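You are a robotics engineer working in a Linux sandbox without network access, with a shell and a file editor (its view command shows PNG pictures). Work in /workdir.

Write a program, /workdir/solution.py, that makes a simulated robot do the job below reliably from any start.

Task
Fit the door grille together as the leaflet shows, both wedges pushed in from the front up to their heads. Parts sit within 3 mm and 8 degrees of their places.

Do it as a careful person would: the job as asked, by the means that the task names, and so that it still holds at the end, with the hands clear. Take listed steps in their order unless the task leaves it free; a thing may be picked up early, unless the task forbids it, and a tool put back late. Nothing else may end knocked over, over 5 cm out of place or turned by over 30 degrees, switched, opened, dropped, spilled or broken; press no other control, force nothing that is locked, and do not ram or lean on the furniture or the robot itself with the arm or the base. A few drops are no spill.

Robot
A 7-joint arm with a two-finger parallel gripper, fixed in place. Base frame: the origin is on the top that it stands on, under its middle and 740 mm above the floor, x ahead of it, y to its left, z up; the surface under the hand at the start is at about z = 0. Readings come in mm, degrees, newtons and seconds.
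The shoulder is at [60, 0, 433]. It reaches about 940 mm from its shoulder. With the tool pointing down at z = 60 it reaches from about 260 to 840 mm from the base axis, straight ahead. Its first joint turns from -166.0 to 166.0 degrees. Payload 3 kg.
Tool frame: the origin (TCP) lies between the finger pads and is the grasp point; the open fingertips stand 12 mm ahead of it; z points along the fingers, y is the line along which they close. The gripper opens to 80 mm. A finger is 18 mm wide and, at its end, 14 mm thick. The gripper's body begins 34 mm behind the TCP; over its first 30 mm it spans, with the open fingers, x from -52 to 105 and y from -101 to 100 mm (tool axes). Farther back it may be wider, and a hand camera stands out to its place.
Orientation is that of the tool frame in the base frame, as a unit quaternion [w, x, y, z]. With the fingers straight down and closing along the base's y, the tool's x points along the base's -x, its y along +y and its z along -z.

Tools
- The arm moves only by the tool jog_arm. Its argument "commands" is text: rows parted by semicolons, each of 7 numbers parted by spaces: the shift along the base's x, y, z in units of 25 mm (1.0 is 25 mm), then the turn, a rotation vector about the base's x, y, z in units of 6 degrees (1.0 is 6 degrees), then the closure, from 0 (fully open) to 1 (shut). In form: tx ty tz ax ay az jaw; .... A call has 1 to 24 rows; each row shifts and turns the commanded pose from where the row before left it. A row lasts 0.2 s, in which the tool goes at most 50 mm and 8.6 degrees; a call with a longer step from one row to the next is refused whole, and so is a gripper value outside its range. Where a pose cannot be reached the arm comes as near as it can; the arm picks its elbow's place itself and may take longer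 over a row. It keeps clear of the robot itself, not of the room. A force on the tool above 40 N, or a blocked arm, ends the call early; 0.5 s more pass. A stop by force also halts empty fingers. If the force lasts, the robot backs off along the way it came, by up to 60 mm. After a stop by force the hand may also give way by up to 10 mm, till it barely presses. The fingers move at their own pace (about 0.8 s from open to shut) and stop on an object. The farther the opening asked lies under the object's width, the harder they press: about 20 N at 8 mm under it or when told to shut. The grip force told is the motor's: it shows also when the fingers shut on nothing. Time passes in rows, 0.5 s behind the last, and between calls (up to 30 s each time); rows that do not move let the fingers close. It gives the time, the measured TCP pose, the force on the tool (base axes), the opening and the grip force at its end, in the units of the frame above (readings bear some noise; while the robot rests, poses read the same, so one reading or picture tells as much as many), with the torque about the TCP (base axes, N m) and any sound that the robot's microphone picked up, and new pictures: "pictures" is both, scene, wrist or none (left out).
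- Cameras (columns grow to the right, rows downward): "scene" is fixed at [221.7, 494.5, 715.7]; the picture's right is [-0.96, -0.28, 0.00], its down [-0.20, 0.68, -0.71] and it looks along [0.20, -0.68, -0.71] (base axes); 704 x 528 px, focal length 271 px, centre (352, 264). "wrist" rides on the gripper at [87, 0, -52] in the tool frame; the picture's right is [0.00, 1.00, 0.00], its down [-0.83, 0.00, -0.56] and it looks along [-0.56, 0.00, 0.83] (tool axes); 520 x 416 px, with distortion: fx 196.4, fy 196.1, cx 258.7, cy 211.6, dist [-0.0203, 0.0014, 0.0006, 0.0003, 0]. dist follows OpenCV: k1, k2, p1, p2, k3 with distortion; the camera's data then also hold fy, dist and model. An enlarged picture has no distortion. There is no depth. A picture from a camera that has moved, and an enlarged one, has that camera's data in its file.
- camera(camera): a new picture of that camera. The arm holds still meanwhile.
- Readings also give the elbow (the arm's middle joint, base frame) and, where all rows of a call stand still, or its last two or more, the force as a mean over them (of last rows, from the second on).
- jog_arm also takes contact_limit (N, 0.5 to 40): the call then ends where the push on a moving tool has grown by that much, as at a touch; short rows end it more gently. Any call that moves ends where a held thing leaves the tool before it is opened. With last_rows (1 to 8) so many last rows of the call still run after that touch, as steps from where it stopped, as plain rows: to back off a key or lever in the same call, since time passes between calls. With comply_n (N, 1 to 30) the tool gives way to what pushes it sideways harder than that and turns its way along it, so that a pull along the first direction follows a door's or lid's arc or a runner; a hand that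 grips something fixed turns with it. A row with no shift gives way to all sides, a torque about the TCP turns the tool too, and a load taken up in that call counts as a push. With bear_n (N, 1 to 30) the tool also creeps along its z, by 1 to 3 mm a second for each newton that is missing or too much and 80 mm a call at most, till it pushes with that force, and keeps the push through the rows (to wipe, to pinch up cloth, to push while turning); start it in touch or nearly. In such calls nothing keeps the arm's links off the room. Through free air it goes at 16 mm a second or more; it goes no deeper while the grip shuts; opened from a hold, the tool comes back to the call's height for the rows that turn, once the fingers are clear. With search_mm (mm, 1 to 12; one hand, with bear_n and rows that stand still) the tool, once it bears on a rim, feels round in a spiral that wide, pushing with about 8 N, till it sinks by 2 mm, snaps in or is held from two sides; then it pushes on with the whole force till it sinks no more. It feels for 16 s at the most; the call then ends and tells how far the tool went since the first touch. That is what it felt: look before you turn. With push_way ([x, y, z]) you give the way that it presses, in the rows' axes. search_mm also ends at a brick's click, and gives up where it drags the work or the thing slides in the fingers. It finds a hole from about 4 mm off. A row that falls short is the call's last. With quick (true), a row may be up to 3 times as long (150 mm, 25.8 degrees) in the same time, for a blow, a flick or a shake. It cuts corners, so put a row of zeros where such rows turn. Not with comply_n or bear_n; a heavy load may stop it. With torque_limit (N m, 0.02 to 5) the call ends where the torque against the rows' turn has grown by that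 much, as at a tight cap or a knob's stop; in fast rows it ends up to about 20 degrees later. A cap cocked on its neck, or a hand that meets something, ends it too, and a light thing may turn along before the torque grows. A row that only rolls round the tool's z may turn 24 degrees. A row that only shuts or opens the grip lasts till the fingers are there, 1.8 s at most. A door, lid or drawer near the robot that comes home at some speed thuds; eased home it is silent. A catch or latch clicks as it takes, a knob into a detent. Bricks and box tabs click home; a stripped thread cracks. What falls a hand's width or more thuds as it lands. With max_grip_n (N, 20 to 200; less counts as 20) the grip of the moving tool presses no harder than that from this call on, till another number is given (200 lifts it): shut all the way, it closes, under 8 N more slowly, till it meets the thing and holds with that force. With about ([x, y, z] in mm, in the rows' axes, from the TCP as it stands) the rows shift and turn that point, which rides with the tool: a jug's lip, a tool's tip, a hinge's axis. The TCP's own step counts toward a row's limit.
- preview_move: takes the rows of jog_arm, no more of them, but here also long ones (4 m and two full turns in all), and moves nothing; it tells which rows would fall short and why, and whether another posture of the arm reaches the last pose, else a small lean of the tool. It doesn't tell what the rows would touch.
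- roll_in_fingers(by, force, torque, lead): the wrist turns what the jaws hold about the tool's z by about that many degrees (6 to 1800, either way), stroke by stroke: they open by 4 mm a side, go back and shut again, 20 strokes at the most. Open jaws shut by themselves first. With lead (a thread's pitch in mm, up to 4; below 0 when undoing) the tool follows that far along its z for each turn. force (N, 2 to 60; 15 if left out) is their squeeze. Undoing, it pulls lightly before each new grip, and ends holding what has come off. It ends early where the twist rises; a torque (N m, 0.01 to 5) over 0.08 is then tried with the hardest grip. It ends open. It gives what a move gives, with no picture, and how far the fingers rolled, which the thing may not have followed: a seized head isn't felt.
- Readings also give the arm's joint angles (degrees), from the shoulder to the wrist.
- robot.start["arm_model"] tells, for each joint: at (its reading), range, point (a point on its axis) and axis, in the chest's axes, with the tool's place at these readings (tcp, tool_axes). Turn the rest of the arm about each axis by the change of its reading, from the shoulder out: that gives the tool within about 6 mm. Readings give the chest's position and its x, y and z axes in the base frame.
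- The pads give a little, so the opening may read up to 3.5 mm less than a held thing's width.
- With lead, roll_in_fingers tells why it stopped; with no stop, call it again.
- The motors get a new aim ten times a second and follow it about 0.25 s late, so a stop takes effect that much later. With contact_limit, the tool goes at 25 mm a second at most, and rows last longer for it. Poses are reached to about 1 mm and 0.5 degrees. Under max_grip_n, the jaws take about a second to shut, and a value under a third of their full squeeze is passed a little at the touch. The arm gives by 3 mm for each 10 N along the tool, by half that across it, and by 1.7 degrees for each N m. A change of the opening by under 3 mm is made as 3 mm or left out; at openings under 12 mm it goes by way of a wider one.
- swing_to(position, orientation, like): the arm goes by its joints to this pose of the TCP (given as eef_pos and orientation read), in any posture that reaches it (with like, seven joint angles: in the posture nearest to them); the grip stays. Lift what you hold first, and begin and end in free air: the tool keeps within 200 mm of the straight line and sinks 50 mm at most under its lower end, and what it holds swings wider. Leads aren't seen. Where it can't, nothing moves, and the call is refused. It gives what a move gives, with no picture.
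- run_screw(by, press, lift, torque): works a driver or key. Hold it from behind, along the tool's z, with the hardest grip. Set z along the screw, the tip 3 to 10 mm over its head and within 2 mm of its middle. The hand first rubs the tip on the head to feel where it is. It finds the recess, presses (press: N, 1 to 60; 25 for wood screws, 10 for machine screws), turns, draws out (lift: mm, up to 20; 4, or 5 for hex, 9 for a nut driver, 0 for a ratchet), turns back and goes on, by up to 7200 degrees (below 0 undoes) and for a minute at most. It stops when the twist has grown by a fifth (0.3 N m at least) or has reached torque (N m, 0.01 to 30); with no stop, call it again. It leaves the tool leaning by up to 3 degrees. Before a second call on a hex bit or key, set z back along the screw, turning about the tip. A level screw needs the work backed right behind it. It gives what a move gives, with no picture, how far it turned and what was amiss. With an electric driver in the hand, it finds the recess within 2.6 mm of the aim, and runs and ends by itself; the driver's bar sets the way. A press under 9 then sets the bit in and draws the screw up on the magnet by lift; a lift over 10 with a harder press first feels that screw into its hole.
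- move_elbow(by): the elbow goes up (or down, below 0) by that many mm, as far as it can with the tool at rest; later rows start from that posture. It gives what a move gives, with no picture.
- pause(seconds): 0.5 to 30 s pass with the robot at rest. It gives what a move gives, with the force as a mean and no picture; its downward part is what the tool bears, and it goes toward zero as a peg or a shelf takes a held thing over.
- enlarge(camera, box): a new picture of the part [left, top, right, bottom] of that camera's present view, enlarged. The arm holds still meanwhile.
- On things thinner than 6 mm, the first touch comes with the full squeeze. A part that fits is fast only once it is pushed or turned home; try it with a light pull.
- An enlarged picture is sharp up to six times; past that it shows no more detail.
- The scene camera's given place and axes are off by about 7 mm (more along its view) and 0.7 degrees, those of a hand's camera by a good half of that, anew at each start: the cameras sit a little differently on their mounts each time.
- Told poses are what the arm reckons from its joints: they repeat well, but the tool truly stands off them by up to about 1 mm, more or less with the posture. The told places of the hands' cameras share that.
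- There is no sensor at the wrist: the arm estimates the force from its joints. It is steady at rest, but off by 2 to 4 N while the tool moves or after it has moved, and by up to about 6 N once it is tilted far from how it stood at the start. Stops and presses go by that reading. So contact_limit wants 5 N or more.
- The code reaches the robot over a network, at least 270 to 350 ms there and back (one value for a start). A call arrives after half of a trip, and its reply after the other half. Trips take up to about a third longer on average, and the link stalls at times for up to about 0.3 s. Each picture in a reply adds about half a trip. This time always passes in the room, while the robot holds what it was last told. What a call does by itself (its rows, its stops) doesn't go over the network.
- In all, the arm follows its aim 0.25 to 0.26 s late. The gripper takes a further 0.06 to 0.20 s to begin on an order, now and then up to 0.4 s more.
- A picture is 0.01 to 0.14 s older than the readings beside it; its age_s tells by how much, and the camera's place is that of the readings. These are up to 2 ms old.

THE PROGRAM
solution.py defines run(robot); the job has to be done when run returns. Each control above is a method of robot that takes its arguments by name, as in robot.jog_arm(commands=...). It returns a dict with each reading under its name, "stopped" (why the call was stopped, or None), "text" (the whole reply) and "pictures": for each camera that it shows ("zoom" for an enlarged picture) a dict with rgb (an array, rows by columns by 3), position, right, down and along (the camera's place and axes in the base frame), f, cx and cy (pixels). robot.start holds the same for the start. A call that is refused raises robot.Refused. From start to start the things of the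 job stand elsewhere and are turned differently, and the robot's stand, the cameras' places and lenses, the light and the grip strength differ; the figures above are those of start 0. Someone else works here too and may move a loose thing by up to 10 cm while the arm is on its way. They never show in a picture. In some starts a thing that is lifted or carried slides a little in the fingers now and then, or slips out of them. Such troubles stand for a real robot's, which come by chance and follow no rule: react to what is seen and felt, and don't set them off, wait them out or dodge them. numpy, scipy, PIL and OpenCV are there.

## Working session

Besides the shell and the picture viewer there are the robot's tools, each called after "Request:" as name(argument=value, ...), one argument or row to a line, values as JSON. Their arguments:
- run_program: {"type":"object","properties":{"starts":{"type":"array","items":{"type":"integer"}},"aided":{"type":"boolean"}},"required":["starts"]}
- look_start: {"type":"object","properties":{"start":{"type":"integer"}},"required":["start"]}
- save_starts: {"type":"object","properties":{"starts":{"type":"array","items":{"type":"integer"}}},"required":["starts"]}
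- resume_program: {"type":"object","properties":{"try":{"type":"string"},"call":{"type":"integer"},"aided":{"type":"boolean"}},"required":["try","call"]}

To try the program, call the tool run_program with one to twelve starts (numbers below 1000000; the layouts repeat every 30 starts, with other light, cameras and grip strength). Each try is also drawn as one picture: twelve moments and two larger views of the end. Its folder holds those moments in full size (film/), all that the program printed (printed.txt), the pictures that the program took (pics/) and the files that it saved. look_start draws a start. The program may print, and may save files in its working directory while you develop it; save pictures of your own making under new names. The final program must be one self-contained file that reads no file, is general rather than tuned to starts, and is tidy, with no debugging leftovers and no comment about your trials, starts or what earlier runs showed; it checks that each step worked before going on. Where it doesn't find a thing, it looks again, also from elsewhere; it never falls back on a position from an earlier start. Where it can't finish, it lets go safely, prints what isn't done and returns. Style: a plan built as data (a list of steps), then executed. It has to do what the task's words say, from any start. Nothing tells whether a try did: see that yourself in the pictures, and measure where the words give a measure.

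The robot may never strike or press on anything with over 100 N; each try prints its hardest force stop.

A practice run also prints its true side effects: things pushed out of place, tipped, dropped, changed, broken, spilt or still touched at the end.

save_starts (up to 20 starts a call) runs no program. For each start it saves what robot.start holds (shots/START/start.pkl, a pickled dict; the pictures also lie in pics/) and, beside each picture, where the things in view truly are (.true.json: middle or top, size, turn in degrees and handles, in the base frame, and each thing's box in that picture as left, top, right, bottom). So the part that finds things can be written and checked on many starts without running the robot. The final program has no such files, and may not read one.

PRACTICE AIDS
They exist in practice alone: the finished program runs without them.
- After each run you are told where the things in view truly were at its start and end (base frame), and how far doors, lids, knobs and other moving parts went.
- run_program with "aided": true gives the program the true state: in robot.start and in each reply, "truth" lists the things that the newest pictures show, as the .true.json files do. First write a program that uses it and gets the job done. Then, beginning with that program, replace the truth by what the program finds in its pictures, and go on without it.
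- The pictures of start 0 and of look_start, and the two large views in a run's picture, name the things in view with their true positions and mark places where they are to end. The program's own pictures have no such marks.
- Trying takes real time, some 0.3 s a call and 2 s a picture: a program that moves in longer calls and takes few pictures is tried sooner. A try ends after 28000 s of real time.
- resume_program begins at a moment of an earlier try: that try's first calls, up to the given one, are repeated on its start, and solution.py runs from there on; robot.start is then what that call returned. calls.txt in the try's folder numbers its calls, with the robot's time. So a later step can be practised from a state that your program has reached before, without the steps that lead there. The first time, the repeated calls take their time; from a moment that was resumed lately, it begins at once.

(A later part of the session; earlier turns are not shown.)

```bash
cd /workdir; wc -l src/*.py; cat build.sh mk.sh; cat src/a_geom.py src/b_shapes.py
```

```text
   178 src/a_geom.py
   107 src/b_shapes.py
   263 src/c_vision.py
   153 src/d_kin.py
   135 src/e_arm.py
   204 src/f_find.py
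   203 src/g_kinds.py
   464 src/h_bench.py
   248 src/i_choose.py
   365 src/j_job.py
  2320 total
#!/bin/bash
cd /workdir; cat src/*.py "$@" > solution.py; python -m py_compile solution.py && wc -l solution.py
#!/bin/bash
# mk.sh [state.pkl] : dev build, optionally resuming from a saved state
cd /workdir
python - "$@" <<'PY'
import sys,pickle
if len(sys.argv)>1:
    d=open(sys.argv[1],'rb').read(); W=pickle.loads(d); print('resume at call',W['n'])
    import zlib,base64; s=f"import zlib,base64\nRESUME=zlib.decompress(base64.b64decode({base64.b64encode(zlib.compress(d))!r}))\n"
else: s='RESUME=None\n'
import os; open('resume_.py','w').write(s+'DROP='+os.environ.get('DROP','{}')+'\nUPTO='+os.environ.get('UPTO','99')+'\nSEED='+os.environ.get('SEED','0')+'\n')
PY
./build.sh exp5.py resume_.py
import math
from collections import Counter, namedtuple
from contextlib import suppress
from copy import copy
from dataclasses import dataclass, field, replace
from functools import cache, cached_property
from itertools import cycle, islice, pairwise, product, zip_longest

import cv2
import numpy as np
from scipy import ndimage
from scipy.spatial import ConvexHull, cKDTree
from scipy.spatial.transform import Rotation

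# ---------------------------------------------------------------------------
# Rigid poses: 4 x 4 matrices, millimetres and degrees
# ---------------------------------------------------------------------------

X, Y, Z = np.eye(3)


def shift(x=0.0, y=0.0, z=0.0):
    T = np.eye(4)
    T[:3, 3] = x, y, z
    return T


def turn(axis, degrees=1.0):
    T = np.eye(4)
    T[:3, :3] = Rotation.from_rotvec(np.asarray(axis, float) * degrees, degrees=True).as_matrix()
    return T


def inv(T):
    out = np.eye(4)
    out[:3, :3] = T[:3, :3].T
    out[:3, 3] = -T[:3, :3].T @ T[:3, 3]
    return out


def apply(T, points):
    return np.asarray(points, float) @ T[:3, :3].T + T[:3, 3]


def both_ways(*values):
    return [sign * value for value in values for sign in (1, -1)]


def unit(v):
    return v / np.maximum(np.linalg.norm(v, axis=-1, keepdims=True), 1e-9)


def twist(T):
    """A pose as six numbers: its shift and its rotation vector."""
    return np.r_[T[:3, 3], Rotation.from_matrix(T[:3, :3]).as_rotvec(degrees=True)]


def untwist(six):
    return shift(*six[:3]) @ turn(six[3:])


def yaw_of(T):
    return math.degrees(math.atan2(T[1, 0], T[0, 0]))


def way_between(a, b):
    """The shift and the rotation vector, in the base's axes, that take pose a to pose b."""
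    return np.r_[(b - a)[:3, 3], Rotation.from_matrix(b[:3, :3] @ a[:3, :3].T).as_rotvec(degrees=True)]


def apart(a, b):
    """How many millimetres and degrees lie between two poses."""
    return np.linalg.norm(way_between(a, b).reshape(2, 3), axis=1)


def angle(a, b):
    return math.degrees(math.acos(np.clip(unit(a) @ unit(b), -1, 1)))


# ---------------------------------------------------------------------------
# Shapes: edges to match with pictures, convex pieces that hide and block
# ---------------------------------------------------------------------------

def rect(sx, sy, z, x=0.0, y=0.0):
    return [(x + i * sx / 2, y + j * sy / 2, z) for i, j in ((1, -1), (1, 1), (-1, 1), (-1, -1))]


def circle(d, z, x=0.0, y=0.0, n=24):
    a = np.arange(n) * 2 * np.pi / n
    return np.c_[x + d / 2 * np.cos(a), y + d / 2 * np.sin(a), np.full(n, z)]


Piece = namedtuple("Piece", "corners planes paint")


class Shape:
    """A rigid body, put together from lofted pieces and from outlines on their faces."""

    def __init__(self):
        self.edges = np.zeros((0, 4, 3))    # start, end and the normals of the two faces
        self.pieces = []                    # convex, each of one paint
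        self.skin = np.zeros((0, 2, 3))     # point and normal
        self.paint = np.zeros(0, int)       # colour class of each skin point

    def _add_edges(self, *columns):
        edges = np.stack(np.broadcast_arrays(*columns), -2).reshape(-1, 4, 3)
        self.edges = np.concatenate([self.edges, edges])

    def loft(self, rings, paint, at=np.eye(4), edged=True):
        """Joins cross sections, each listed anticlockwise, from the bottom up."""
        rings = apply(at, np.array(rings, float))
        after = np.roll(rings, -1, 1)
        side = unit(np.cross(after[1:] - rings[:-1], rings[1:] - after[:-1]))
        caps = [sign * unit(np.cross(rings[i], after[i]).sum(0)) for i, sign in ((0, -1), (-1, 1))]
        caps = [np.broadcast_to(c, rings[:1].shape) for c in caps]
        faces = np.concatenate([caps[0], side, caps[1]])
        if edged:
            self._add_edges(rings[:-1], rings[1:], np.roll(side, 1, 1), side)
            self._add_edges(rings, after, faces[:-1], faces[1:])
        for low, high in pairwise(rings):
            if abs((high - low).mean(0) @ caps[1][0, 0]) > 0.2:
                corners = np.concatenate([low, high])
                self.pieces.append(Piece(corners, np.unique(ConvexHull(corners).equations.round(4), axis=0), paint))
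        middles = rings.mean(1, keepdims=True) + 0 * rings
        lower = np.concatenate([middles[:1], rings])
        upper = np.concatenate([rings, middles[-1:]])
        self._add_skin(lower, upper, faces, paint)
        return self

    def _add_skin(self, lower, upper, normals, paint):
        quads = np.stack([lower, np.roll(lower, -1, 1), upper, np.roll(upper, -1, 1)], 2).reshape(-1, 4, 3)
        area = np.linalg.norm(np.cross(quads[:, 3] - quads[:, 0], quads[:, 2] - quads[:, 1]), axis=1) / 2
        which = np.searchsorted(np.cumsum(area), np.arange(4, area.sum(), 8))
        u, v = (0.1 + 0.8 * ((np.arange(len(which)) * k) % 1)[:, None] for k in (0.7549, 0.5698))
        q = quads[which]
        points = (q[:, 0] * (1 - u) + q[:, 1] * u) * (1 - v) + (q[:, 2] * (1 - u) + q[:, 3] * u) * v
        self.skin = np.concatenate([self.skin, np.stack([points, normals.reshape(-1, 3)[which]], 1)])
        self.paint = np.r_[self.paint, np.full(len(which), paint)]

    def box(self, sx, sy, z0, z1, paint, x=0.0, y=0.0, **how):
        return self.loft([rect(sx, sy, z0, x, y), rect(sx, sy, z1, x, y)], paint, **how)

    def turned(self, profile, paint, **how):
        """A body of revolution from its (diameter, height) profile."""
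        return self.loft([circle(d, z) for d, z in profile], paint, **how)

    def outline(self, points, normal, at=np.eye(4)):
        """The rim of a hole in a flat face."""
        points, normal = apply(at, points), at[:3, :3] @ normal
        self._add_edges(points, np.roll(points, -1, 0), normal, normal * (1 + 1e-3))
        return self

    def contains(self, points):
        return np.any([(points @ planes[:, :3].T + planes[:, 3]).max(-1) < 0 for _, planes, _ in self.pieces], 0)

    @cached_property
    def corners(self):
        return np.concatenate([piece.corners for piece in self.pieces])

    @cached_property
    def bounds(self):
        return np.array([self.corners.min(0), self.corners.max(0)])

    @cached_property
    def middle(self):
        return self.bounds.mean(0)

    @cached_property
    def spheres(self):
        """Middle and radius of a ball around each piece."""
        return np.array([(*c.mean(0), np.linalg.norm(c - c.mean(0), axis=1).max()) for c, *_ in self.pieces])

    @cached_property
    def cloud(self):
        """Points spread over the surface, with the outermost corners among them."""
        spacing = 5 if np.ptp(self.bounds, axis=0).max() < 350 else 12
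        points = np.concatenate([self.corners[ConvexHull(self.corners).vertices], self.corners, self.skin[:, 0]])
        return points[np.unique(np.round(points / spacing), axis=0, return_index=True)[1]]


# ---------------------------------------------------------------------------
# The kit. Each shape stands on its origin; the grille's front is the frame's -y
# ---------------------------------------------------------------------------

TABLE, WOOD, DARK, GREY, COPPER, BRASS, PAPER = range(7)
POST, PITCH = 102, 50                       # from the grille's middle to a post, and from picket to picket
BAR, LEDGE, SHOULDER, POST_TOP = 34, 113.4, 161.2, 194    # heights on the frame
RAIL = 8                                    # thickness of a rail


def frame_shape():
    shape = Shape().box(305.6, 70, -0.8, 9.6, WOOD).box(235.7, 27.9, 9.6, BAR, DARK)
    for side in (-1, 1):
        x = side * POST
        shape.box(11.9, 23.8, 9.6, 25.8, COPPER, x=side * 123.9)
        shape.loft([rect(sx, sy, z, x) for sx, sy, z in (
            (17.1, 17.1, BAR), (17.1, 17.1, LEDGE), (13.5, 13.5, LEDGE), (13.5, 13.5, SHOULDER),
            (13.6, 7.9, SHOULDER), (13.6, 7.9, 187), (5, 3, POST_TOP))], DARK)
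        for face in (-1, 1):
            slot = [(x + dx, face * 3.95, z) for dx, z in ((-3, 168.1), (3, 168.1), (3, 181.2), (-3, 181.2))]
            shape.outline(slot, face * Y)
    for k in (-1, 0, 1):
        shape.outline(circle(10.5, BAR, k * PITCH), Z)
    return shape


def rail_shape(width, post_hole, slots, paint):
    shape = Shape().box(236, width, 0, RAIL, paint)
    for z, normal in ((0, -Z), (RAIL, Z)):
        for k in (-1, 1):
            shape.outline(rect(15.5, post_hole, z, k * POST), normal)
        for k in (-1, 0, 1):
            shape.outline(circle(11.5, z, k * PITCH), normal)
        for k in slots:
            shape.outline(rect(11, 7, z, k * PITCH), normal)
    return shape


def picket_shape(paint):
    peg = [(8, 0), (10, 1.5), (10, 22)]
    return Shape().turned(peg, paint).turned([(10, 101.6), (10, 166), (2.6, 174)], paint)


def twisted_shape():
    """A square bar with one full twist, which hides and blocks as if it were round."""
    square = np.concatenate([apply(turn(Z, yaw), [(5.5, y, 0) for y in (-5.5, -3.5, 3.5)]) for yaw in (0, 90, 180, 270)])
    sections = [apply(shift(z=z) @ turn(Z, 6 * np.clip(z - 32.4, 0, 60)), square)
                for z in (22, *np.linspace(32.4, 92.4, 31), 101.6)]
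    shape = picket_shape(DARK).turned([(14, 32), (14, 92)], DARK, edged=False)
    shape.box(11, 11, 22, 32, DARK, edged=False).box(11, 11, 92, 101.6, DARK, edged=False)
    shape.edges = np.concatenate([shape.edges, Shape().loft(sections, DARK).edges])
    return shape


def ring_shape():
    upright = shift(z=25.8) @ turn(X, 90)
    shape = Shape().turned([(35.3, -4.1), (37.3, -3.1), (37.3, 3.1), (35.3, 4.1)], COPPER, at=upright)
    hollow = np.linalg.norm(shape.skin[:, 0, ::2] - (0, 25.8), axis=1) < 15
    shape.skin, shape.paint = shape.skin[~hollow], shape.paint[~hollow]
    for face in (-1, 1):
        shape.outline(circle(28.6, face * 4.1), face * Z, upright)
    return shape.box(18, 9.5, 7, 10, COPPER).loft([rect(8, 4, 0), rect(10, 6, 1.5), rect(10, 6, 7)], COPPER)


def wedge_shape():
    tongue = [rect(width, top - bottom, y, 0, -(top + bottom) / 2)
              for width, bottom, top, y in ((4.9, 0, 11.8, -5.3), (4.9, 0, 8, 20), (2, 1, 6, 25))]
    return Shape().box(12, 19.7, 0, 19, BRASS, y=-15.15).loft(tongue, BRASS, at=turn(X, -90))


def ball_shape():
    ball = [(21.6 * math.cos(a), 31.5 + 10.8 * math.sin(a)) for a in np.radians([*range(-60, 90, 15), 87])]
    return Shape().turned([(19, 0), (19, 18), (14.5, 18), *ball], BRASS)


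def pads_shape():
    """The edges of the open finger tips that show best from the wrist, in the tool frame."""
    shape = Shape()
    for side in (-1, 1):
        shape.box(10, 6, -3, 7, DARK, y=side * 45, edged=False)
        for edge in (((8.75, 43, 9.67), (8.75, 51, 9.67)), ((8.75, 49.43, 8), (8.75, 49.43, -4)),
                     ((-8.75, 42, -5.5), (-8.75, 47, -5.5))):
            shape.outline(np.multiply(edge, (1, side, 1)), X)
    return shape


FRAME = frame_shape()
PADS = pads_shape()
RACK = Shape().box(149.5, 36, 0, 30, WOOD).box(190, 22, 0, 3, DARK)
TRAY = Shape().box(120, 90, 0, 14, WOOD).box(160, 22, 0, 3, DARK)
REST = Shape().box(158, 15.5, 0, 6, WOOD).box(12, 105, 0, 12, WOOD, x=-85).box(12, 105, 0, 12, WOOD, x=85)
LEAFLET = Shape().loft([rect(420, 3, 0, y=-95), rect(420, 3, 265, y=53.5)], PAPER)
TWISTED = twisted_shape()
BEADED = picket_shape(GREY).turned([(15.9, 22), (15.9, 25.5), (11.9, 31), (11.9, 52.5), (20.9, 58.4), (20.9, 63.6),
                                    (11.9, 70.8), (11.9, 93.3), (15.9, 97.6), (15.9, 101.6)], GREY)
SLOTTED = rail_shape(24, 15.5, (-1.5, -0.5, 0.5, 1.5), GREY)
CAP = rail_shape(28, 9.3, (), DARK)
RING = ring_shape()
WEDGE = wedge_shape()
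BALL = ball_shape()
BUD = Shape().turned([(19, 0), (19, 18), (15.3, 18), (10.5, 23.6), (15.7, 25.7), (19, 27), (17.8, 33), (10.2, 40.8),
                      (4, 44)], GREY)
STAND = (Shape().box(347, 347, 72, 100, DARK, x=-21.5, y=38.5).turned([(230, 0), (230, 72)], DARK)
         .turned([(190, 100), (190, 150), (130, 240), (130, 500)], PAPER, at=shift(45)))
BODY = Shape().turned([(190, 150), (190, 620)], PAPER, at=shift(45))     # the robot keeps its swings well off itself
```

```bash
cd /workdir; cat src/c_vision.py src/f_find.py
```

```text
# ---------------------------------------------------------------------------
# Pictures and the fitting of shapes to them
# ---------------------------------------------------------------------------

PIXEL_ORIGIN = 0.5
EDGE_CONTRAST = 0.06
TABLE_LIKE = ((0.5, 0.09, 0.09), (0.4, 0.04, 0.05), (0.4, 0.025, 0.035))    # ever closer bounds on its colour
HUES = np.array([0, 1, 2, 2, 3, 4, 2])      # paints of one hue differ in brightness alone
COLOURS = np.array([                        # mean and spread of each paint's colour, relative to the table's
    [(-0.05, 0.00, 0.005), (0.22, 0.022, 0.030)],
    [(-0.29, 0.115, -0.045), (0.22, 0.040, 0.060)],
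    [(-0.53, -0.035, 0.135), (0.20, 0.030, 0.040)],
    [(-0.28, -0.030, 0.100), (0.28, 0.030, 0.038)],
    [(-0.38, 0.29, 0.00), (0.25, 0.080, 0.100)],
    [(-0.15, 0.14, -0.27), (0.35, 0.050, 0.105)],
    [(0.12, -0.04, 0.10), (0.17, 0.030, 0.035)]], np.float32)


def paint_odds(colours):
    colours = colours.clip((-0.7, -0.06, -0.32), (1, 0.3, 0.15)).astype(np.float32)
    likeness = np.array([np.exp(-0.5 * (((colours - mean) / spread) ** 2).sum(2)) for mean, spread in COLOURS])
    rivals = np.tensordot(HUES[:, None] != HUES, likeness, 1)
    return (likeness / (likeness + rivals + 0.03)).astype(np.float16)


@dataclass(eq=False)
class Thing:
    """A shape at a pose. slack is how far the pose may be off, along and about the axes of pivot."""
    name: str
    shape: Shape
    pose: np.ndarray
    slack: tuple = (0, 0, 0, 0, 0, 0)
    pivot: np.ndarray = field(default_factory=lambda: np.eye(4))

    @property
    def middle(self):
        return apply(self.pose, self.shape.middle)

    @property
    def corners(self):
        return apply(self.pose, self.shape.corners)

    @property
    def cloud(self):
        return apply(self.pose, self.shape.cloud)


@dataclass(eq=False)
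class Mount:
    """How a camera truly sits, in the axes of its told place, and in what colour it shows the table."""
    slack: tuple
    pose: np.ndarray = field(default_factory=lambda: np.eye(4))
    table_colour: np.ndarray = None
    pivot: np.ndarray = field(default_factory=lambda: np.eye(4))


class View:
    """A picture, freed from distortion, with its camera. hand lists what of the robot is in view."""

    def __init__(self, picture, mount, hand=()):
        rgb = np.ascontiguousarray(picture["rgb"])
        self.f = np.array([picture["f"], picture.get("fy", picture["f"])], float)
        self.c = np.array([picture["cx"], picture["cy"]], float) - PIXEL_ORIGIN
        if picture.get("dist") is not None:
            K = np.array([[self.f[0], 0, self.c[0]], [0, self.f[1], self.c[1]], [0, 0, 1]])
            rgb = cv2.undistort(rgb, K, np.array(picture["dist"], float))
        self.rgb, self.mount, self.hand = rgb, mount, list(hand)
        self.scenery = None                 # in a picture from close by: the things that are known to cover the table
        self.size = np.array(rgb.shape[1::-1])
        self.told = shift(*picture["position"])
        self.told[:3, :3] = Rotation.from_matrix(
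            np.array([picture["right"], picture["down"], picture["along"]], float).T).as_matrix()
        self.tone = np.log(cv2.GaussianBlur(rgb.astype(np.float32), (0, 0), 0.8) + 25)

    @property
    def pose(self):
        return self.told @ self.mount.pose

    @property
    def colours(self):
        """Brightness, redness and blueness of each pixel."""
        red, green, blue = np.log(cv2.GaussianBlur(self.rgb.astype(np.float32), (0, 0), 0.8) + 10).transpose(2, 0, 1)
        return np.dstack([(red + green + blue) / 3, red - green, blue - green])

    def lights(self, colours):
        """What the bare table tells of the light: its brightness and, from close by, the tint of the hand's shadow."""
        colours = colours[4::8, 4::8]
        table = (np.abs(colours) < TABLE_LIKE[-1]).all(2)
        yield np.median(colours[table, 0]) * X if table.mean() > 0.1 else 0
        if self.scenery:
            tint, free = 0, self.unexplained(self.scenery)[4::8, 4::8]
            for reach in TABLE_LIKE:
                table = free * (np.abs(colours - tint) < reach).all(2)
                tint = (cv2.GaussianBlur(table[..., None] * colours, (0, 0), 8)
                        / (cv2.GaussianBlur(table, (0, 0), 8)[..., None] + 0.03))
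            yield cv2.resize(tint, tuple(self.size))

    @cached_property
    def paints(self):
        """For each paint a picture that tells, from 0 to 1, how well each pixel suits it."""
        colours = self.colours - self.mount.table_colour
        return np.max([paint_odds(colours - light) for light in self.lights(colours)], 0)

    def index(self, points):
        """Row and column of the pixel that shows each point; those out of sight get the picture's border."""
        camera = np.c_[np.diag([*self.f, 0])[:, :2], [*self.c + 0.5, 1]] @ inv(self.pose)[:3]
        u, v, depth = np.tensordot(camera[:, :3].astype(np.float32), points.astype(np.float32), (1, -1)) + (
            camera[:, 3].astype(np.float32).reshape(3, *[1] * (points.ndim - 1)))
        depth = depth.clip(1e-3)
        return (v / depth).clip(0, self.size[1] - 1).astype(int), (u / depth).clip(0, self.size[0] - 1).astype(int)

    def cover(self, things, paint=None):
        """For each pixel, how high a point must lie to show over these things.

        The hand and the picture's border cover everything, and so do pieces that look like a paint."""
        layers = []
        for thing in [*things, *self.hand]:
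            for piece in thing.shape.pieces:
                corners = apply(thing.pose, piece.corners)
                pixels, depth = self.project(corners)
                opaque = thing in self.hand or (paint is not None and HUES[piece.paint] == HUES[paint])
                if depth.min() > 5:
                    layers.append((1e4 if opaque else corners[:, 2].max(), pixels.round().astype(np.int32)))
        heights = np.pad(np.full(self.size[::-1] - 4, -1e4, np.float32), 2, constant_values=1e4)
        for height, pixels in sorted(layers, key=lambda layer: layer[0]):
            cv2.fillConvexPoly(heights, cv2.convexHull(pixels), height - 0.5)
        return heights

    def unexplained(self, things):
        """A mask of the pixels that show none of these things."""
        return (self.cover(things) < -1).astype(np.float32)

    def project(self, points):
        local = apply(inv(self.pose), points)
        depth = np.maximum(local[..., 2:], 1e-3)
        return local[..., :2] / depth * self.f + self.c, depth[..., 0]

    def shows(self, pixels, margin=3):
        return ((pixels >= margin) & (pixels <= self.size - 1 - margin)).all(-1)

    def box_around(self, points):
        """The part of the picture to enlarge for these points, or None where they fill most of it."""
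        pixels = self.project(points)[0].clip(0, self.size)
        share = max(((np.ptp(pixels, axis=0) + 16) / self.size).max(), 1 / 6)
        if share > 0.8:
            return None
        corner = ((pixels.min(0) + pixels.max(0) - share * self.size) / 2).clip(0, (1 - share) * self.size)
        return [round(v) for v in (*corner, *(corner + share * self.size))]

    def on_plane(self, pixels, z):
        rays = np.concatenate([(pixels - self.c) / self.f, np.ones_like(pixels[..., :1])], -1) @ self.pose[:3, :3].T
        return self.pose[:3, 3] + rays * ((z - self.pose[2, 3]) / np.minimum(rays[..., 2:], -1e-3))

    def hidden(self, points, things):
        """Which points have a piece of one of these things between them and the camera."""
        out = np.zeros(len(points), bool)
        for thing in [*things, *self.hand]:
            back = inv(thing.pose)
            eye, ends = apply(back, self.pose[:3, 3]), apply(back, points)
            to_pieces, radii = thing.shape.spheres[:, :3] - eye, thing.shape.spheres[:, 3]
            grazed = (to_pieces ** 2).sum(1) - (unit(ends - eye) @ to_pieces.T) ** 2 < radii ** 2
            for k in np.flatnonzero(grazed.any(0)):
                near, planes = np.flatnonzero(grazed[:, k] & ~out), thing.shape.pieces[k].planes
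                start = planes[:, :3] @ eye + planes[:, 3] + 0.3
                slope = (ends[near] - eye) @ planes[:, :3].T
                cut = -start / np.where(np.abs(slope) < 1e-9, 1e-9, slope)
                enter = np.where(slope < 0, cut, 0).max(1, initial=0)
                out[near] = enter < np.where(slope >= 0, cut, 1).min(1, initial=1)
        return out

    def contour(self, thing, others=(), spacing=5.0):
        """Evenly spread points on the edges of a thing that should show, with their directions.

        Both are in the thing's own frame; the third result tells which lie on its outline or round a hole."""
        a, b, n1, n2 = thing.shape.edges.transpose(1, 0, 2)
        to_eye = apply(inv(thing.pose), self.pose[:3, 3]) - a
        s1, s2 = (n1 * to_eye).sum(1), (n2 * to_eye).sum(1)
        bend = (n1 * n2).sum(1)
        rim = ((s1 > 0) != (s2 > 0)) | ((s1 > 0) & (bend > 1.0005))
        live = np.flatnonzero(rim | ((s1 > 0) & (bend < 0.87)))
        sight = unit(to_eye[live])
        length = np.linalg.norm(np.cross(b[live] - a[live], sight), axis=1)
        length *= self.f[0] / np.linalg.norm(to_eye[live] - (b[live] - a[live]) / 2, axis=1)
        ends = np.cumsum(length)
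        along = np.arange(spacing / 2, length.sum(), spacing)
        k = np.minimum(np.searchsorted(ends, along), len(live) - 1)
        part, k = 1 - (ends[k] - along) / length[k], live[k]
        points = a[k] + (b[k] - a[k]) * part[:, None]
        world = apply(thing.pose, points)
        keep = np.flatnonzero(self.shows(self.project(world)[0]))
        keep = keep[~self.hidden(world[keep], [thing, *others])]
        return points[keep], unit(b[k] - a[k])[keep], rim[k][keep]

    def across(self, points, directions):
        """Pixels of points on edges, and the picture's unit vectors across those edges."""
        pixels = self.project(points)[0]
        along = unit(self.project(points + 0.1 * directions)[0] - pixels)
        return pixels, along[:, ::-1] * (1, -1)

    def nearest_edges(self, pixels, normals, reach):
        """Looks along each normal for the best edge: its offset in pixels and its strength (0 to 1)."""
        n = int(np.clip(np.ceil(np.max(reach)), 2, 40))
        steps = np.arange(-n - 2, n + 3)
        line = pixels[:, None] + normals[:, None] * steps[:, None]
        beside = (normals[:, ::-1] * (1.5, -1.5))[:, None]
        profile = sum(cv2.remap(self.tone, (line + k * beside).astype(np.float32), None, cv2.INTER_LINEAR,
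                                borderMode=cv2.BORDER_REPLICATE) for k in (-1, 0, 1)) / 3
        slope = np.linalg.norm(profile[:, 2:] - profile[:, :-2], axis=2)
        left, mid, right = slope[:, :-2], slope[:, 1:-1], slope[:, 2:]
        offset = steps[2:-2] + 0.5 * (right - left) / np.maximum(2 * mid - left - right, 1e-6)
        strength = ((mid > left) & (mid >= right)) * mid ** 2 / (mid ** 2 + EDGE_CONTRAST ** 2)
        best = np.argmax(strength * np.exp(-2 * (offset / np.reshape(reach, (-1, 1))) ** 2), 1)
        rows = np.arange(len(best))
        return offset[rows, best].clip(-n, n), strength[rows, best]


def match(view, thing, others, reach_mm, spacing=5.0):
    """Pairs a thing's edges with a picture's: points, gradients, offsets (pixels) and weights."""
    points, directions, _ = view.contour(thing, others, spacing)
    if not len(points):
        return None
    points = apply(thing.pose, points)
    pixels, normals = view.across(points, directions @ thing.pose[:3, :3].T)
    local = apply(inv(view.pose), points)
    scale = view.f[0] / local[:, 2]
    reach = np.maximum(reach_mm * scale, 1.5)
    offset, strength = view.nearest_edges(pixels, normals, reach)
    gradient = np.c_[normals, -(normals * local[:, :2]).sum(1) / local[:, 2]] * scale[:, None]
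    weight = strength * np.maximum(1 - (offset / reach) ** 2, 0) ** 2
    return points, gradient @ view.pose[:3, :3].T, offset, weight


def jacobian(pose, points, gradient):
    """How the offsets change as a frame shifts along and turns about its own axes."""
    R = pose[:3, :3]
    return np.c_[gradient @ R, np.cross(points - pose[:3, 3], gradient) @ R * math.pi / 180]


def fit(things, views, others=(), mounts=(), reaches=(3, 2, 1.5, 1, 0.7, 0.5, 0.5), spacing=5.0):
    """Moves things, and the mounts given, within their slack until their edges lie on the pictures'."""
    free = [*things, *mounts]
    column = {id(item): 6 * i for i, item in enumerate(free)}
    origins = [item.pose @ item.pivot for item in free]
    stiffness = 1 / np.maximum(np.concatenate([item.slack for item in free]), 1e-4) ** 2
    for reach in reaches:
        H = np.diag(stiffness)
        g = -stiffness * np.concatenate([twist(inv(o) @ item.pose @ item.pivot) for o, item in zip(origins, free)])
        for view in views:
            for thing in things:
                found = match(view, thing, [t for t in (*things, *others) if t is not thing], reach, spacing)
                if found is None:
                    continue
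                points, gradient, offset, weight = found
                J = np.zeros((len(points), len(g)))
                J[:, column[id(thing)]:][:, :6] = jacobian(thing.pose @ thing.pivot, points, gradient)
                if view.mount in mounts:
                    J[:, column[id(view.mount)]:][:, :6] = -jacobian(view.pose @ view.mount.pivot, points, gradient)
                H += J.T @ (J * weight[:, None])
                g += J.T @ (offset * weight)
        for item, step in zip(free, np.linalg.solve(H, g).reshape(-1, 6)):
            item.pose = item.pose @ item.pivot @ untwist(step) @ inv(item.pivot)


# ---------------------------------------------------------------------------
# Finding things anywhere in a picture
# ---------------------------------------------------------------------------

class Rest:
    """A way in which a shape may stand or lie, at some height over the table.

    period is the turn about the vertical after which it looks the same, lean how far it may be tilted."""

    def __init__(self, shape, period, rotation=np.eye(4), height=0.0, lean=0.1):
        corners = apply(rotation, shape.corners)
        self.shape, self.period, self.height, self.lean = shape, period, height, lean
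        self.pose = shift(*-(corners.min(0) + corners.max(0))[:2] / 2, height - corners[:, 2].min()) @ rotation
        self.span = np.linalg.norm(apply(self.pose, shape.corners)[:, :2], axis=1).max()
        self.step = float(np.clip(self.span / 25, 2.5, 8))
        self.release = self.pose            # where the fingers let go of it

    def tipped(self, axis, degrees, height=0.0):
        """The same rest, reached by letting go of the shape while it leans, some height over the table."""
        rest, leaning = copy(self), turn(axis, degrees) @ self.pose
        foot = self.shape.corners[apply(leaning, self.shape.corners)[:, 2].argmin()]
        rest.release = shift(*apply(self.pose, foot)[:2], height) @ shift(*-apply(leaning, foot)) @ leaning
        return rest

    def thing(self, name, place):
        """The shape resting at a place on the table, free to slide and turn there."""
        slack = (5, 5, 0.02 + (self.lean > 1), self.lean, self.lean, 10 if self.period else 0)
        return Thing(name, self.shape, place @ self.pose, slack, inv(self.pose))

    @cached_property
    def marks(self):
        """Points of the shape that show from above, their paints, and points just beside it."""
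        skin = self.shape.skin
        upward = skin[:, 1] @ self.pose[2, :3]
        shows = (upward > -0.2) & ~self.shape.contains(skin.sum(1))
        weight = np.cumsum(shows * (upward + 0.5))
        chosen = np.searchsorted(weight, np.linspace(0.005, 0.995, 80) * weight[-1])
        corners = apply(self.pose, self.shape.corners)
        hull = corners[ConvexHull(corners[:, :2]).vertices]
        way = np.r_[0, np.cumsum(np.linalg.norm((np.roll(hull, -1, 0) - hull)[:, :2], axis=1))]
        at = np.linspace(0, way[-1], 36, endpoint=False)
        rim = np.transpose([np.interp(at, way[:-1], column, period=way[-1]) for column in hull.T])
        outward = unit(np.cross(np.roll(rim, -1, 0) - np.roll(rim, 1, 0), Z))
        return apply(self.pose, skin[chosen, 0]), self.shape.paint[chosen], rim + (1.5 + 1.2 * self.step) * outward


def grid(centre, radius, step):
    """Points on a level disc."""
    offsets = np.mgrid[-radius:radius + 1:step, -radius:radius + 1:step, 0:1].reshape(3, -1).T
    return centre + offsets[np.linalg.norm(offsets, axis=1) <= radius]


def commonest_colours(view, points):
    """Up to three colours that cover the most of these points."""
    pixels = view.project(points)[0]
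    u, v = pixels[view.shows(pixels)].round().astype(int).T
    colours, found = view.colours[v, u], []
    while len(found) < 3 and len(colours) > 20:
        distance = (((colours[:, None] - colours[::4]) / (0.15, 0.015, 0.02)) ** 2).sum(2)
        alike = distance[:, (distance < 1).sum(0).argmax()] < 5
        found.append(np.median(colours[alike], 0))
        colours = colours[~alike]
    return found


def proposals(views, things, rest, places, heading):
    """Scores and places where a resting shape's paints suit what the things leave uncovered."""
    points, paints, beside = rest.marks
    main = np.bincount(paints).argmax()
    covers = [view.cover(things, main) for view in views]

    def sample(view, cover, where, pictures, *which):
        at = view.index(where)
        shows = cover[at] < where[..., 2]
        return pictures[(*which, *at)] * shows, shows

    layers = np.array_split(points[paints == main][np.argsort(points[paints == main, 2])], 3)[::-1]
    probes = np.array([layer[np.linalg.norm(layer[:, :2], axis=1).argmin()] for layer in layers])
    probes = np.concatenate([apply(turn(Z, yaw), probes) for yaw in range(0, 360, 90)])
    suits, seen = found = np.zeros((2, len(views), len(places)))
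    for k, (view, cover) in enumerate(zip(views, covers)):
        near = view.shows(view.project(places + Z * probes[0, 2])[0], -40)
        found[:, k, near] = np.max(sample(view, cover, places[near, None] + probes, view.paints, main), 2)
    keep = suits.sum(0) > 0.35 * seen.sum(0)
    places, seen = places[keep], seen[:, keep] > 0
    turns = math.ceil(math.radians(rest.period) * rest.span / (2 * rest.step)) or 1
    yaws = heading + np.linspace(0, rest.period, turns, endpoint=False)
    sums = np.zeros((4, len(places), turns))
    for view, cover, near in zip(views, covers, seen):
        ground = 0.25 * view.paints[[TABLE, WOOD]].max(0).astype(np.float32) - 0.5 * view.paints[main]
        for k, yaw in enumerate(yaws):
            on, off = (places[near, None] + apply(turn(Z, yaw), p) for p in (points, beside))
            sums[:, near, k] += [values.mean(1, float) for values in (*sample(view, cover, on, view.paints, paints),
                                                                      *sample(view, cover, off, ground))]
    scores = sums[0] / (sums[1] + 0.15) + sums[2] / (sums[3] + 0.15)
    best = scores.max(1)
    while best.max(initial=0) > 0.25:
        i = best.argmax()
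        score, place = scores[i].max(), shift(*places[i]) @ turn(Z, yaws[scores[i].argmax()])
        yield score, place
        if rest.period == 360 and scores[i, scores[i].argmax() - turns // 2] > score - 0.15:
            yield score, place @ turn(Z, 180)
        distance = np.linalg.norm(places - places[i], axis=1)
        best -= (distance < 6 + 1.5 * rest.step) + 0.03 * (distance < 50)


def support(view, thing, others):
    """How well a picture bears out a thing's edges and its paints (0 to 1), and how much of it shows."""
    every = 1 + len(thing.shape.skin) // 500
    skin, paints = thing.shape.skin[::every], thing.shape.paint[::every]
    points = apply(thing.pose, skin[:, 0])
    pixels = view.project(points)[0]
    if not view.shows(pixels).any():
        return 0.0, 0.0, 0.0
    facing = (unit(view.pose[:3, 3] - points) * (skin[:, 1] @ thing.pose[:3, :3].T)).sum(1).clip(0)
    facing *= ~view.hidden(points, [thing])
    seen = facing * view.shows(pixels) * ~view.hidden(points, others)
    edges, directions, rim = view.contour(thing, others, 3.0)
    if rim.sum() < 6 or not seen.any():
        return 0.0, 0.0, 0.0
    edges = apply(thing.pose, edges[rim])
    edge_pixels, normals = view.across(edges, directions[rim] @ thing.pose[:3, :3].T)
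    reach = np.maximum(1.3 * view.f[0] / view.project(edges)[1], 1.8)
    offset, strength = view.nearest_edges(edge_pixels, normals, reach)
    borne = strength * np.maximum(1 - (offset / reach) ** 2, 0)
    facing_each_way = (normals @ circle(2, 0, n=24)[:12, :2].T) ** 4
    weakest = ((borne @ facing_each_way + 2 * borne.mean()) / (facing_each_way.sum(0) + 2)).min()
    return ((borne.mean() + weakest) / 2,
            view.paints[(paints, *view.index(points))] @ seen / seen.sum(), seen.sum() / facing.sum())


def verdict(thing, views, others):
    """How well several pictures bear a thing out (0 to 1); None if too little of it shows."""
    edges, paints, seen = np.transpose([support(view, thing, others) for view in views])
    enough = min(0.35, 45 / np.ptp(thing.shape.bounds, axis=0).max())
    return np.average(edges * paints, weights=seen ** 2) if seen.sum() > enough else None


def exposure(thing, views, others):
    """A weight (0 to 1) for a find that is partly hidden, even in the two pictures that show the most of it."""
    return math.sqrt(np.mean(sorted(support(view, thing, others)[2] for view in views)[-2:]))


def hops_on_table(thing):
    """Other starts for the fit of a resting thing.

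    The holes of a rail also match when it is half a pitch off, and the sides of a picket all along its length."""
    size = np.ptp(thing.shape.bounds, axis=0)
    holes_show, tall_lies = size[0] > 200 and abs(thing.pose[2, 2]) > 0.5, size[2] > 100 and thing.pose[2, 2] < 0.7
    ways = both_ways(3 * X, 3 * Y, *[PITCH / 2 * X] * int(holes_show), *[7.5 * X, 15 * X] * int(tall_lies))
    yaws = both_ways(math.degrees(10 / size.max())) if thing.slack[5] else ()
    return [*(shift(*way) for way in ways), *(turn(Z, yaw) for yaw in yaws)]


def settle(thing, views, others, reach, hops=()):
    """Fits a thing, also from starts some hops aside (in the axes of its pivot); returns the best verdict."""
    def attempt(pose, reaches):
        trial = replace(thing, pose=pose)
        fit([trial], views, others, reaches=reaches)
        return verdict(trial, views, others) or 0.0, trial.pose

    score, thing.pose = attempt(thing.pose, np.geomspace(reach, 1, 5))
    for _ in range(3):
        trials = [attempt(thing.pose @ thing.pivot @ hop @ inv(thing.pivot), (2, 1.4, 1)) for hop in hops]
        better, pose = max(trials, key=lambda trial: trial[0], default=(0, None))
        if better < 1.04 * score + 0.01:
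            break
        score, thing.pose = better, pose
    return score


def loosen(thing, views, others, score):
    """Lets a resting thing lean where several pictures show that it does; returns the verdict on it."""
    level = inv(thing.pose) @ shift(*thing.middle) @ turn(Z, yaw_of(thing.pose @ thing.pivot))
    tilts = np.degrees(5 / np.ptp(apply(inv(level), thing.shape.corners), axis=0)[1::-1]) * 2
    trial = replace(thing, slack=(5, 5, 5, *tilts, 10), pivot=level)
    hops = [*(turn(axis) for axis in both_ways(X * tilts[0], Y * tilts[1])), shift(z=4), *hops_on_table(thing)]
    leaning = settle(trial, views, others, 3, hops)
    if leaning < 1.15 * score + 0.02 or trial.corners[:, 2].min() < -2:
        return score
    thing.pose, thing.slack = trial.pose, (5, 5, 0.1, 0.2, 0.2, 10)
    thing.pivot = inv(trial.pose) @ shift(*trial.middle) @ turn(Z, yaw_of(trial.pose @ level))
    return leaning


def tell_apart(thing, views, others, score, lookalikes):
    """Tries a thing in the other poses in which it looks much the same; returns the best verdict."""
    trials = [replace(thing, pose=thing.pose @ alike, pivot=inv(alike) @ thing.pivot) for alike in lookalikes]
    for trial in trials:
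        if trial.corners[:, 2].min() > -2 and (better := settle(trial, views, others, 1.5)) > score:
            score, thing.pose, thing.pivot = better, trial.pose, trial.pivot
    return score


def overlaps(thing, other, share=0.2):
    """Whether more than a share of a thing lies inside another."""
    if np.linalg.norm(thing.middle - other.middle) > sum(np.linalg.norm(np.ptp(t.shape.bounds, axis=0)) / 2
                                                        for t in (thing, other)):
        return False
    skin = thing.shape.skin[::1 + len(thing.shape.skin) // 400]
    points = apply(inv(other.pose) @ thing.pose, skin[:, 0] - 1.2 * skin[:, 1])
    return other.shape.contains(points).mean() > share
```

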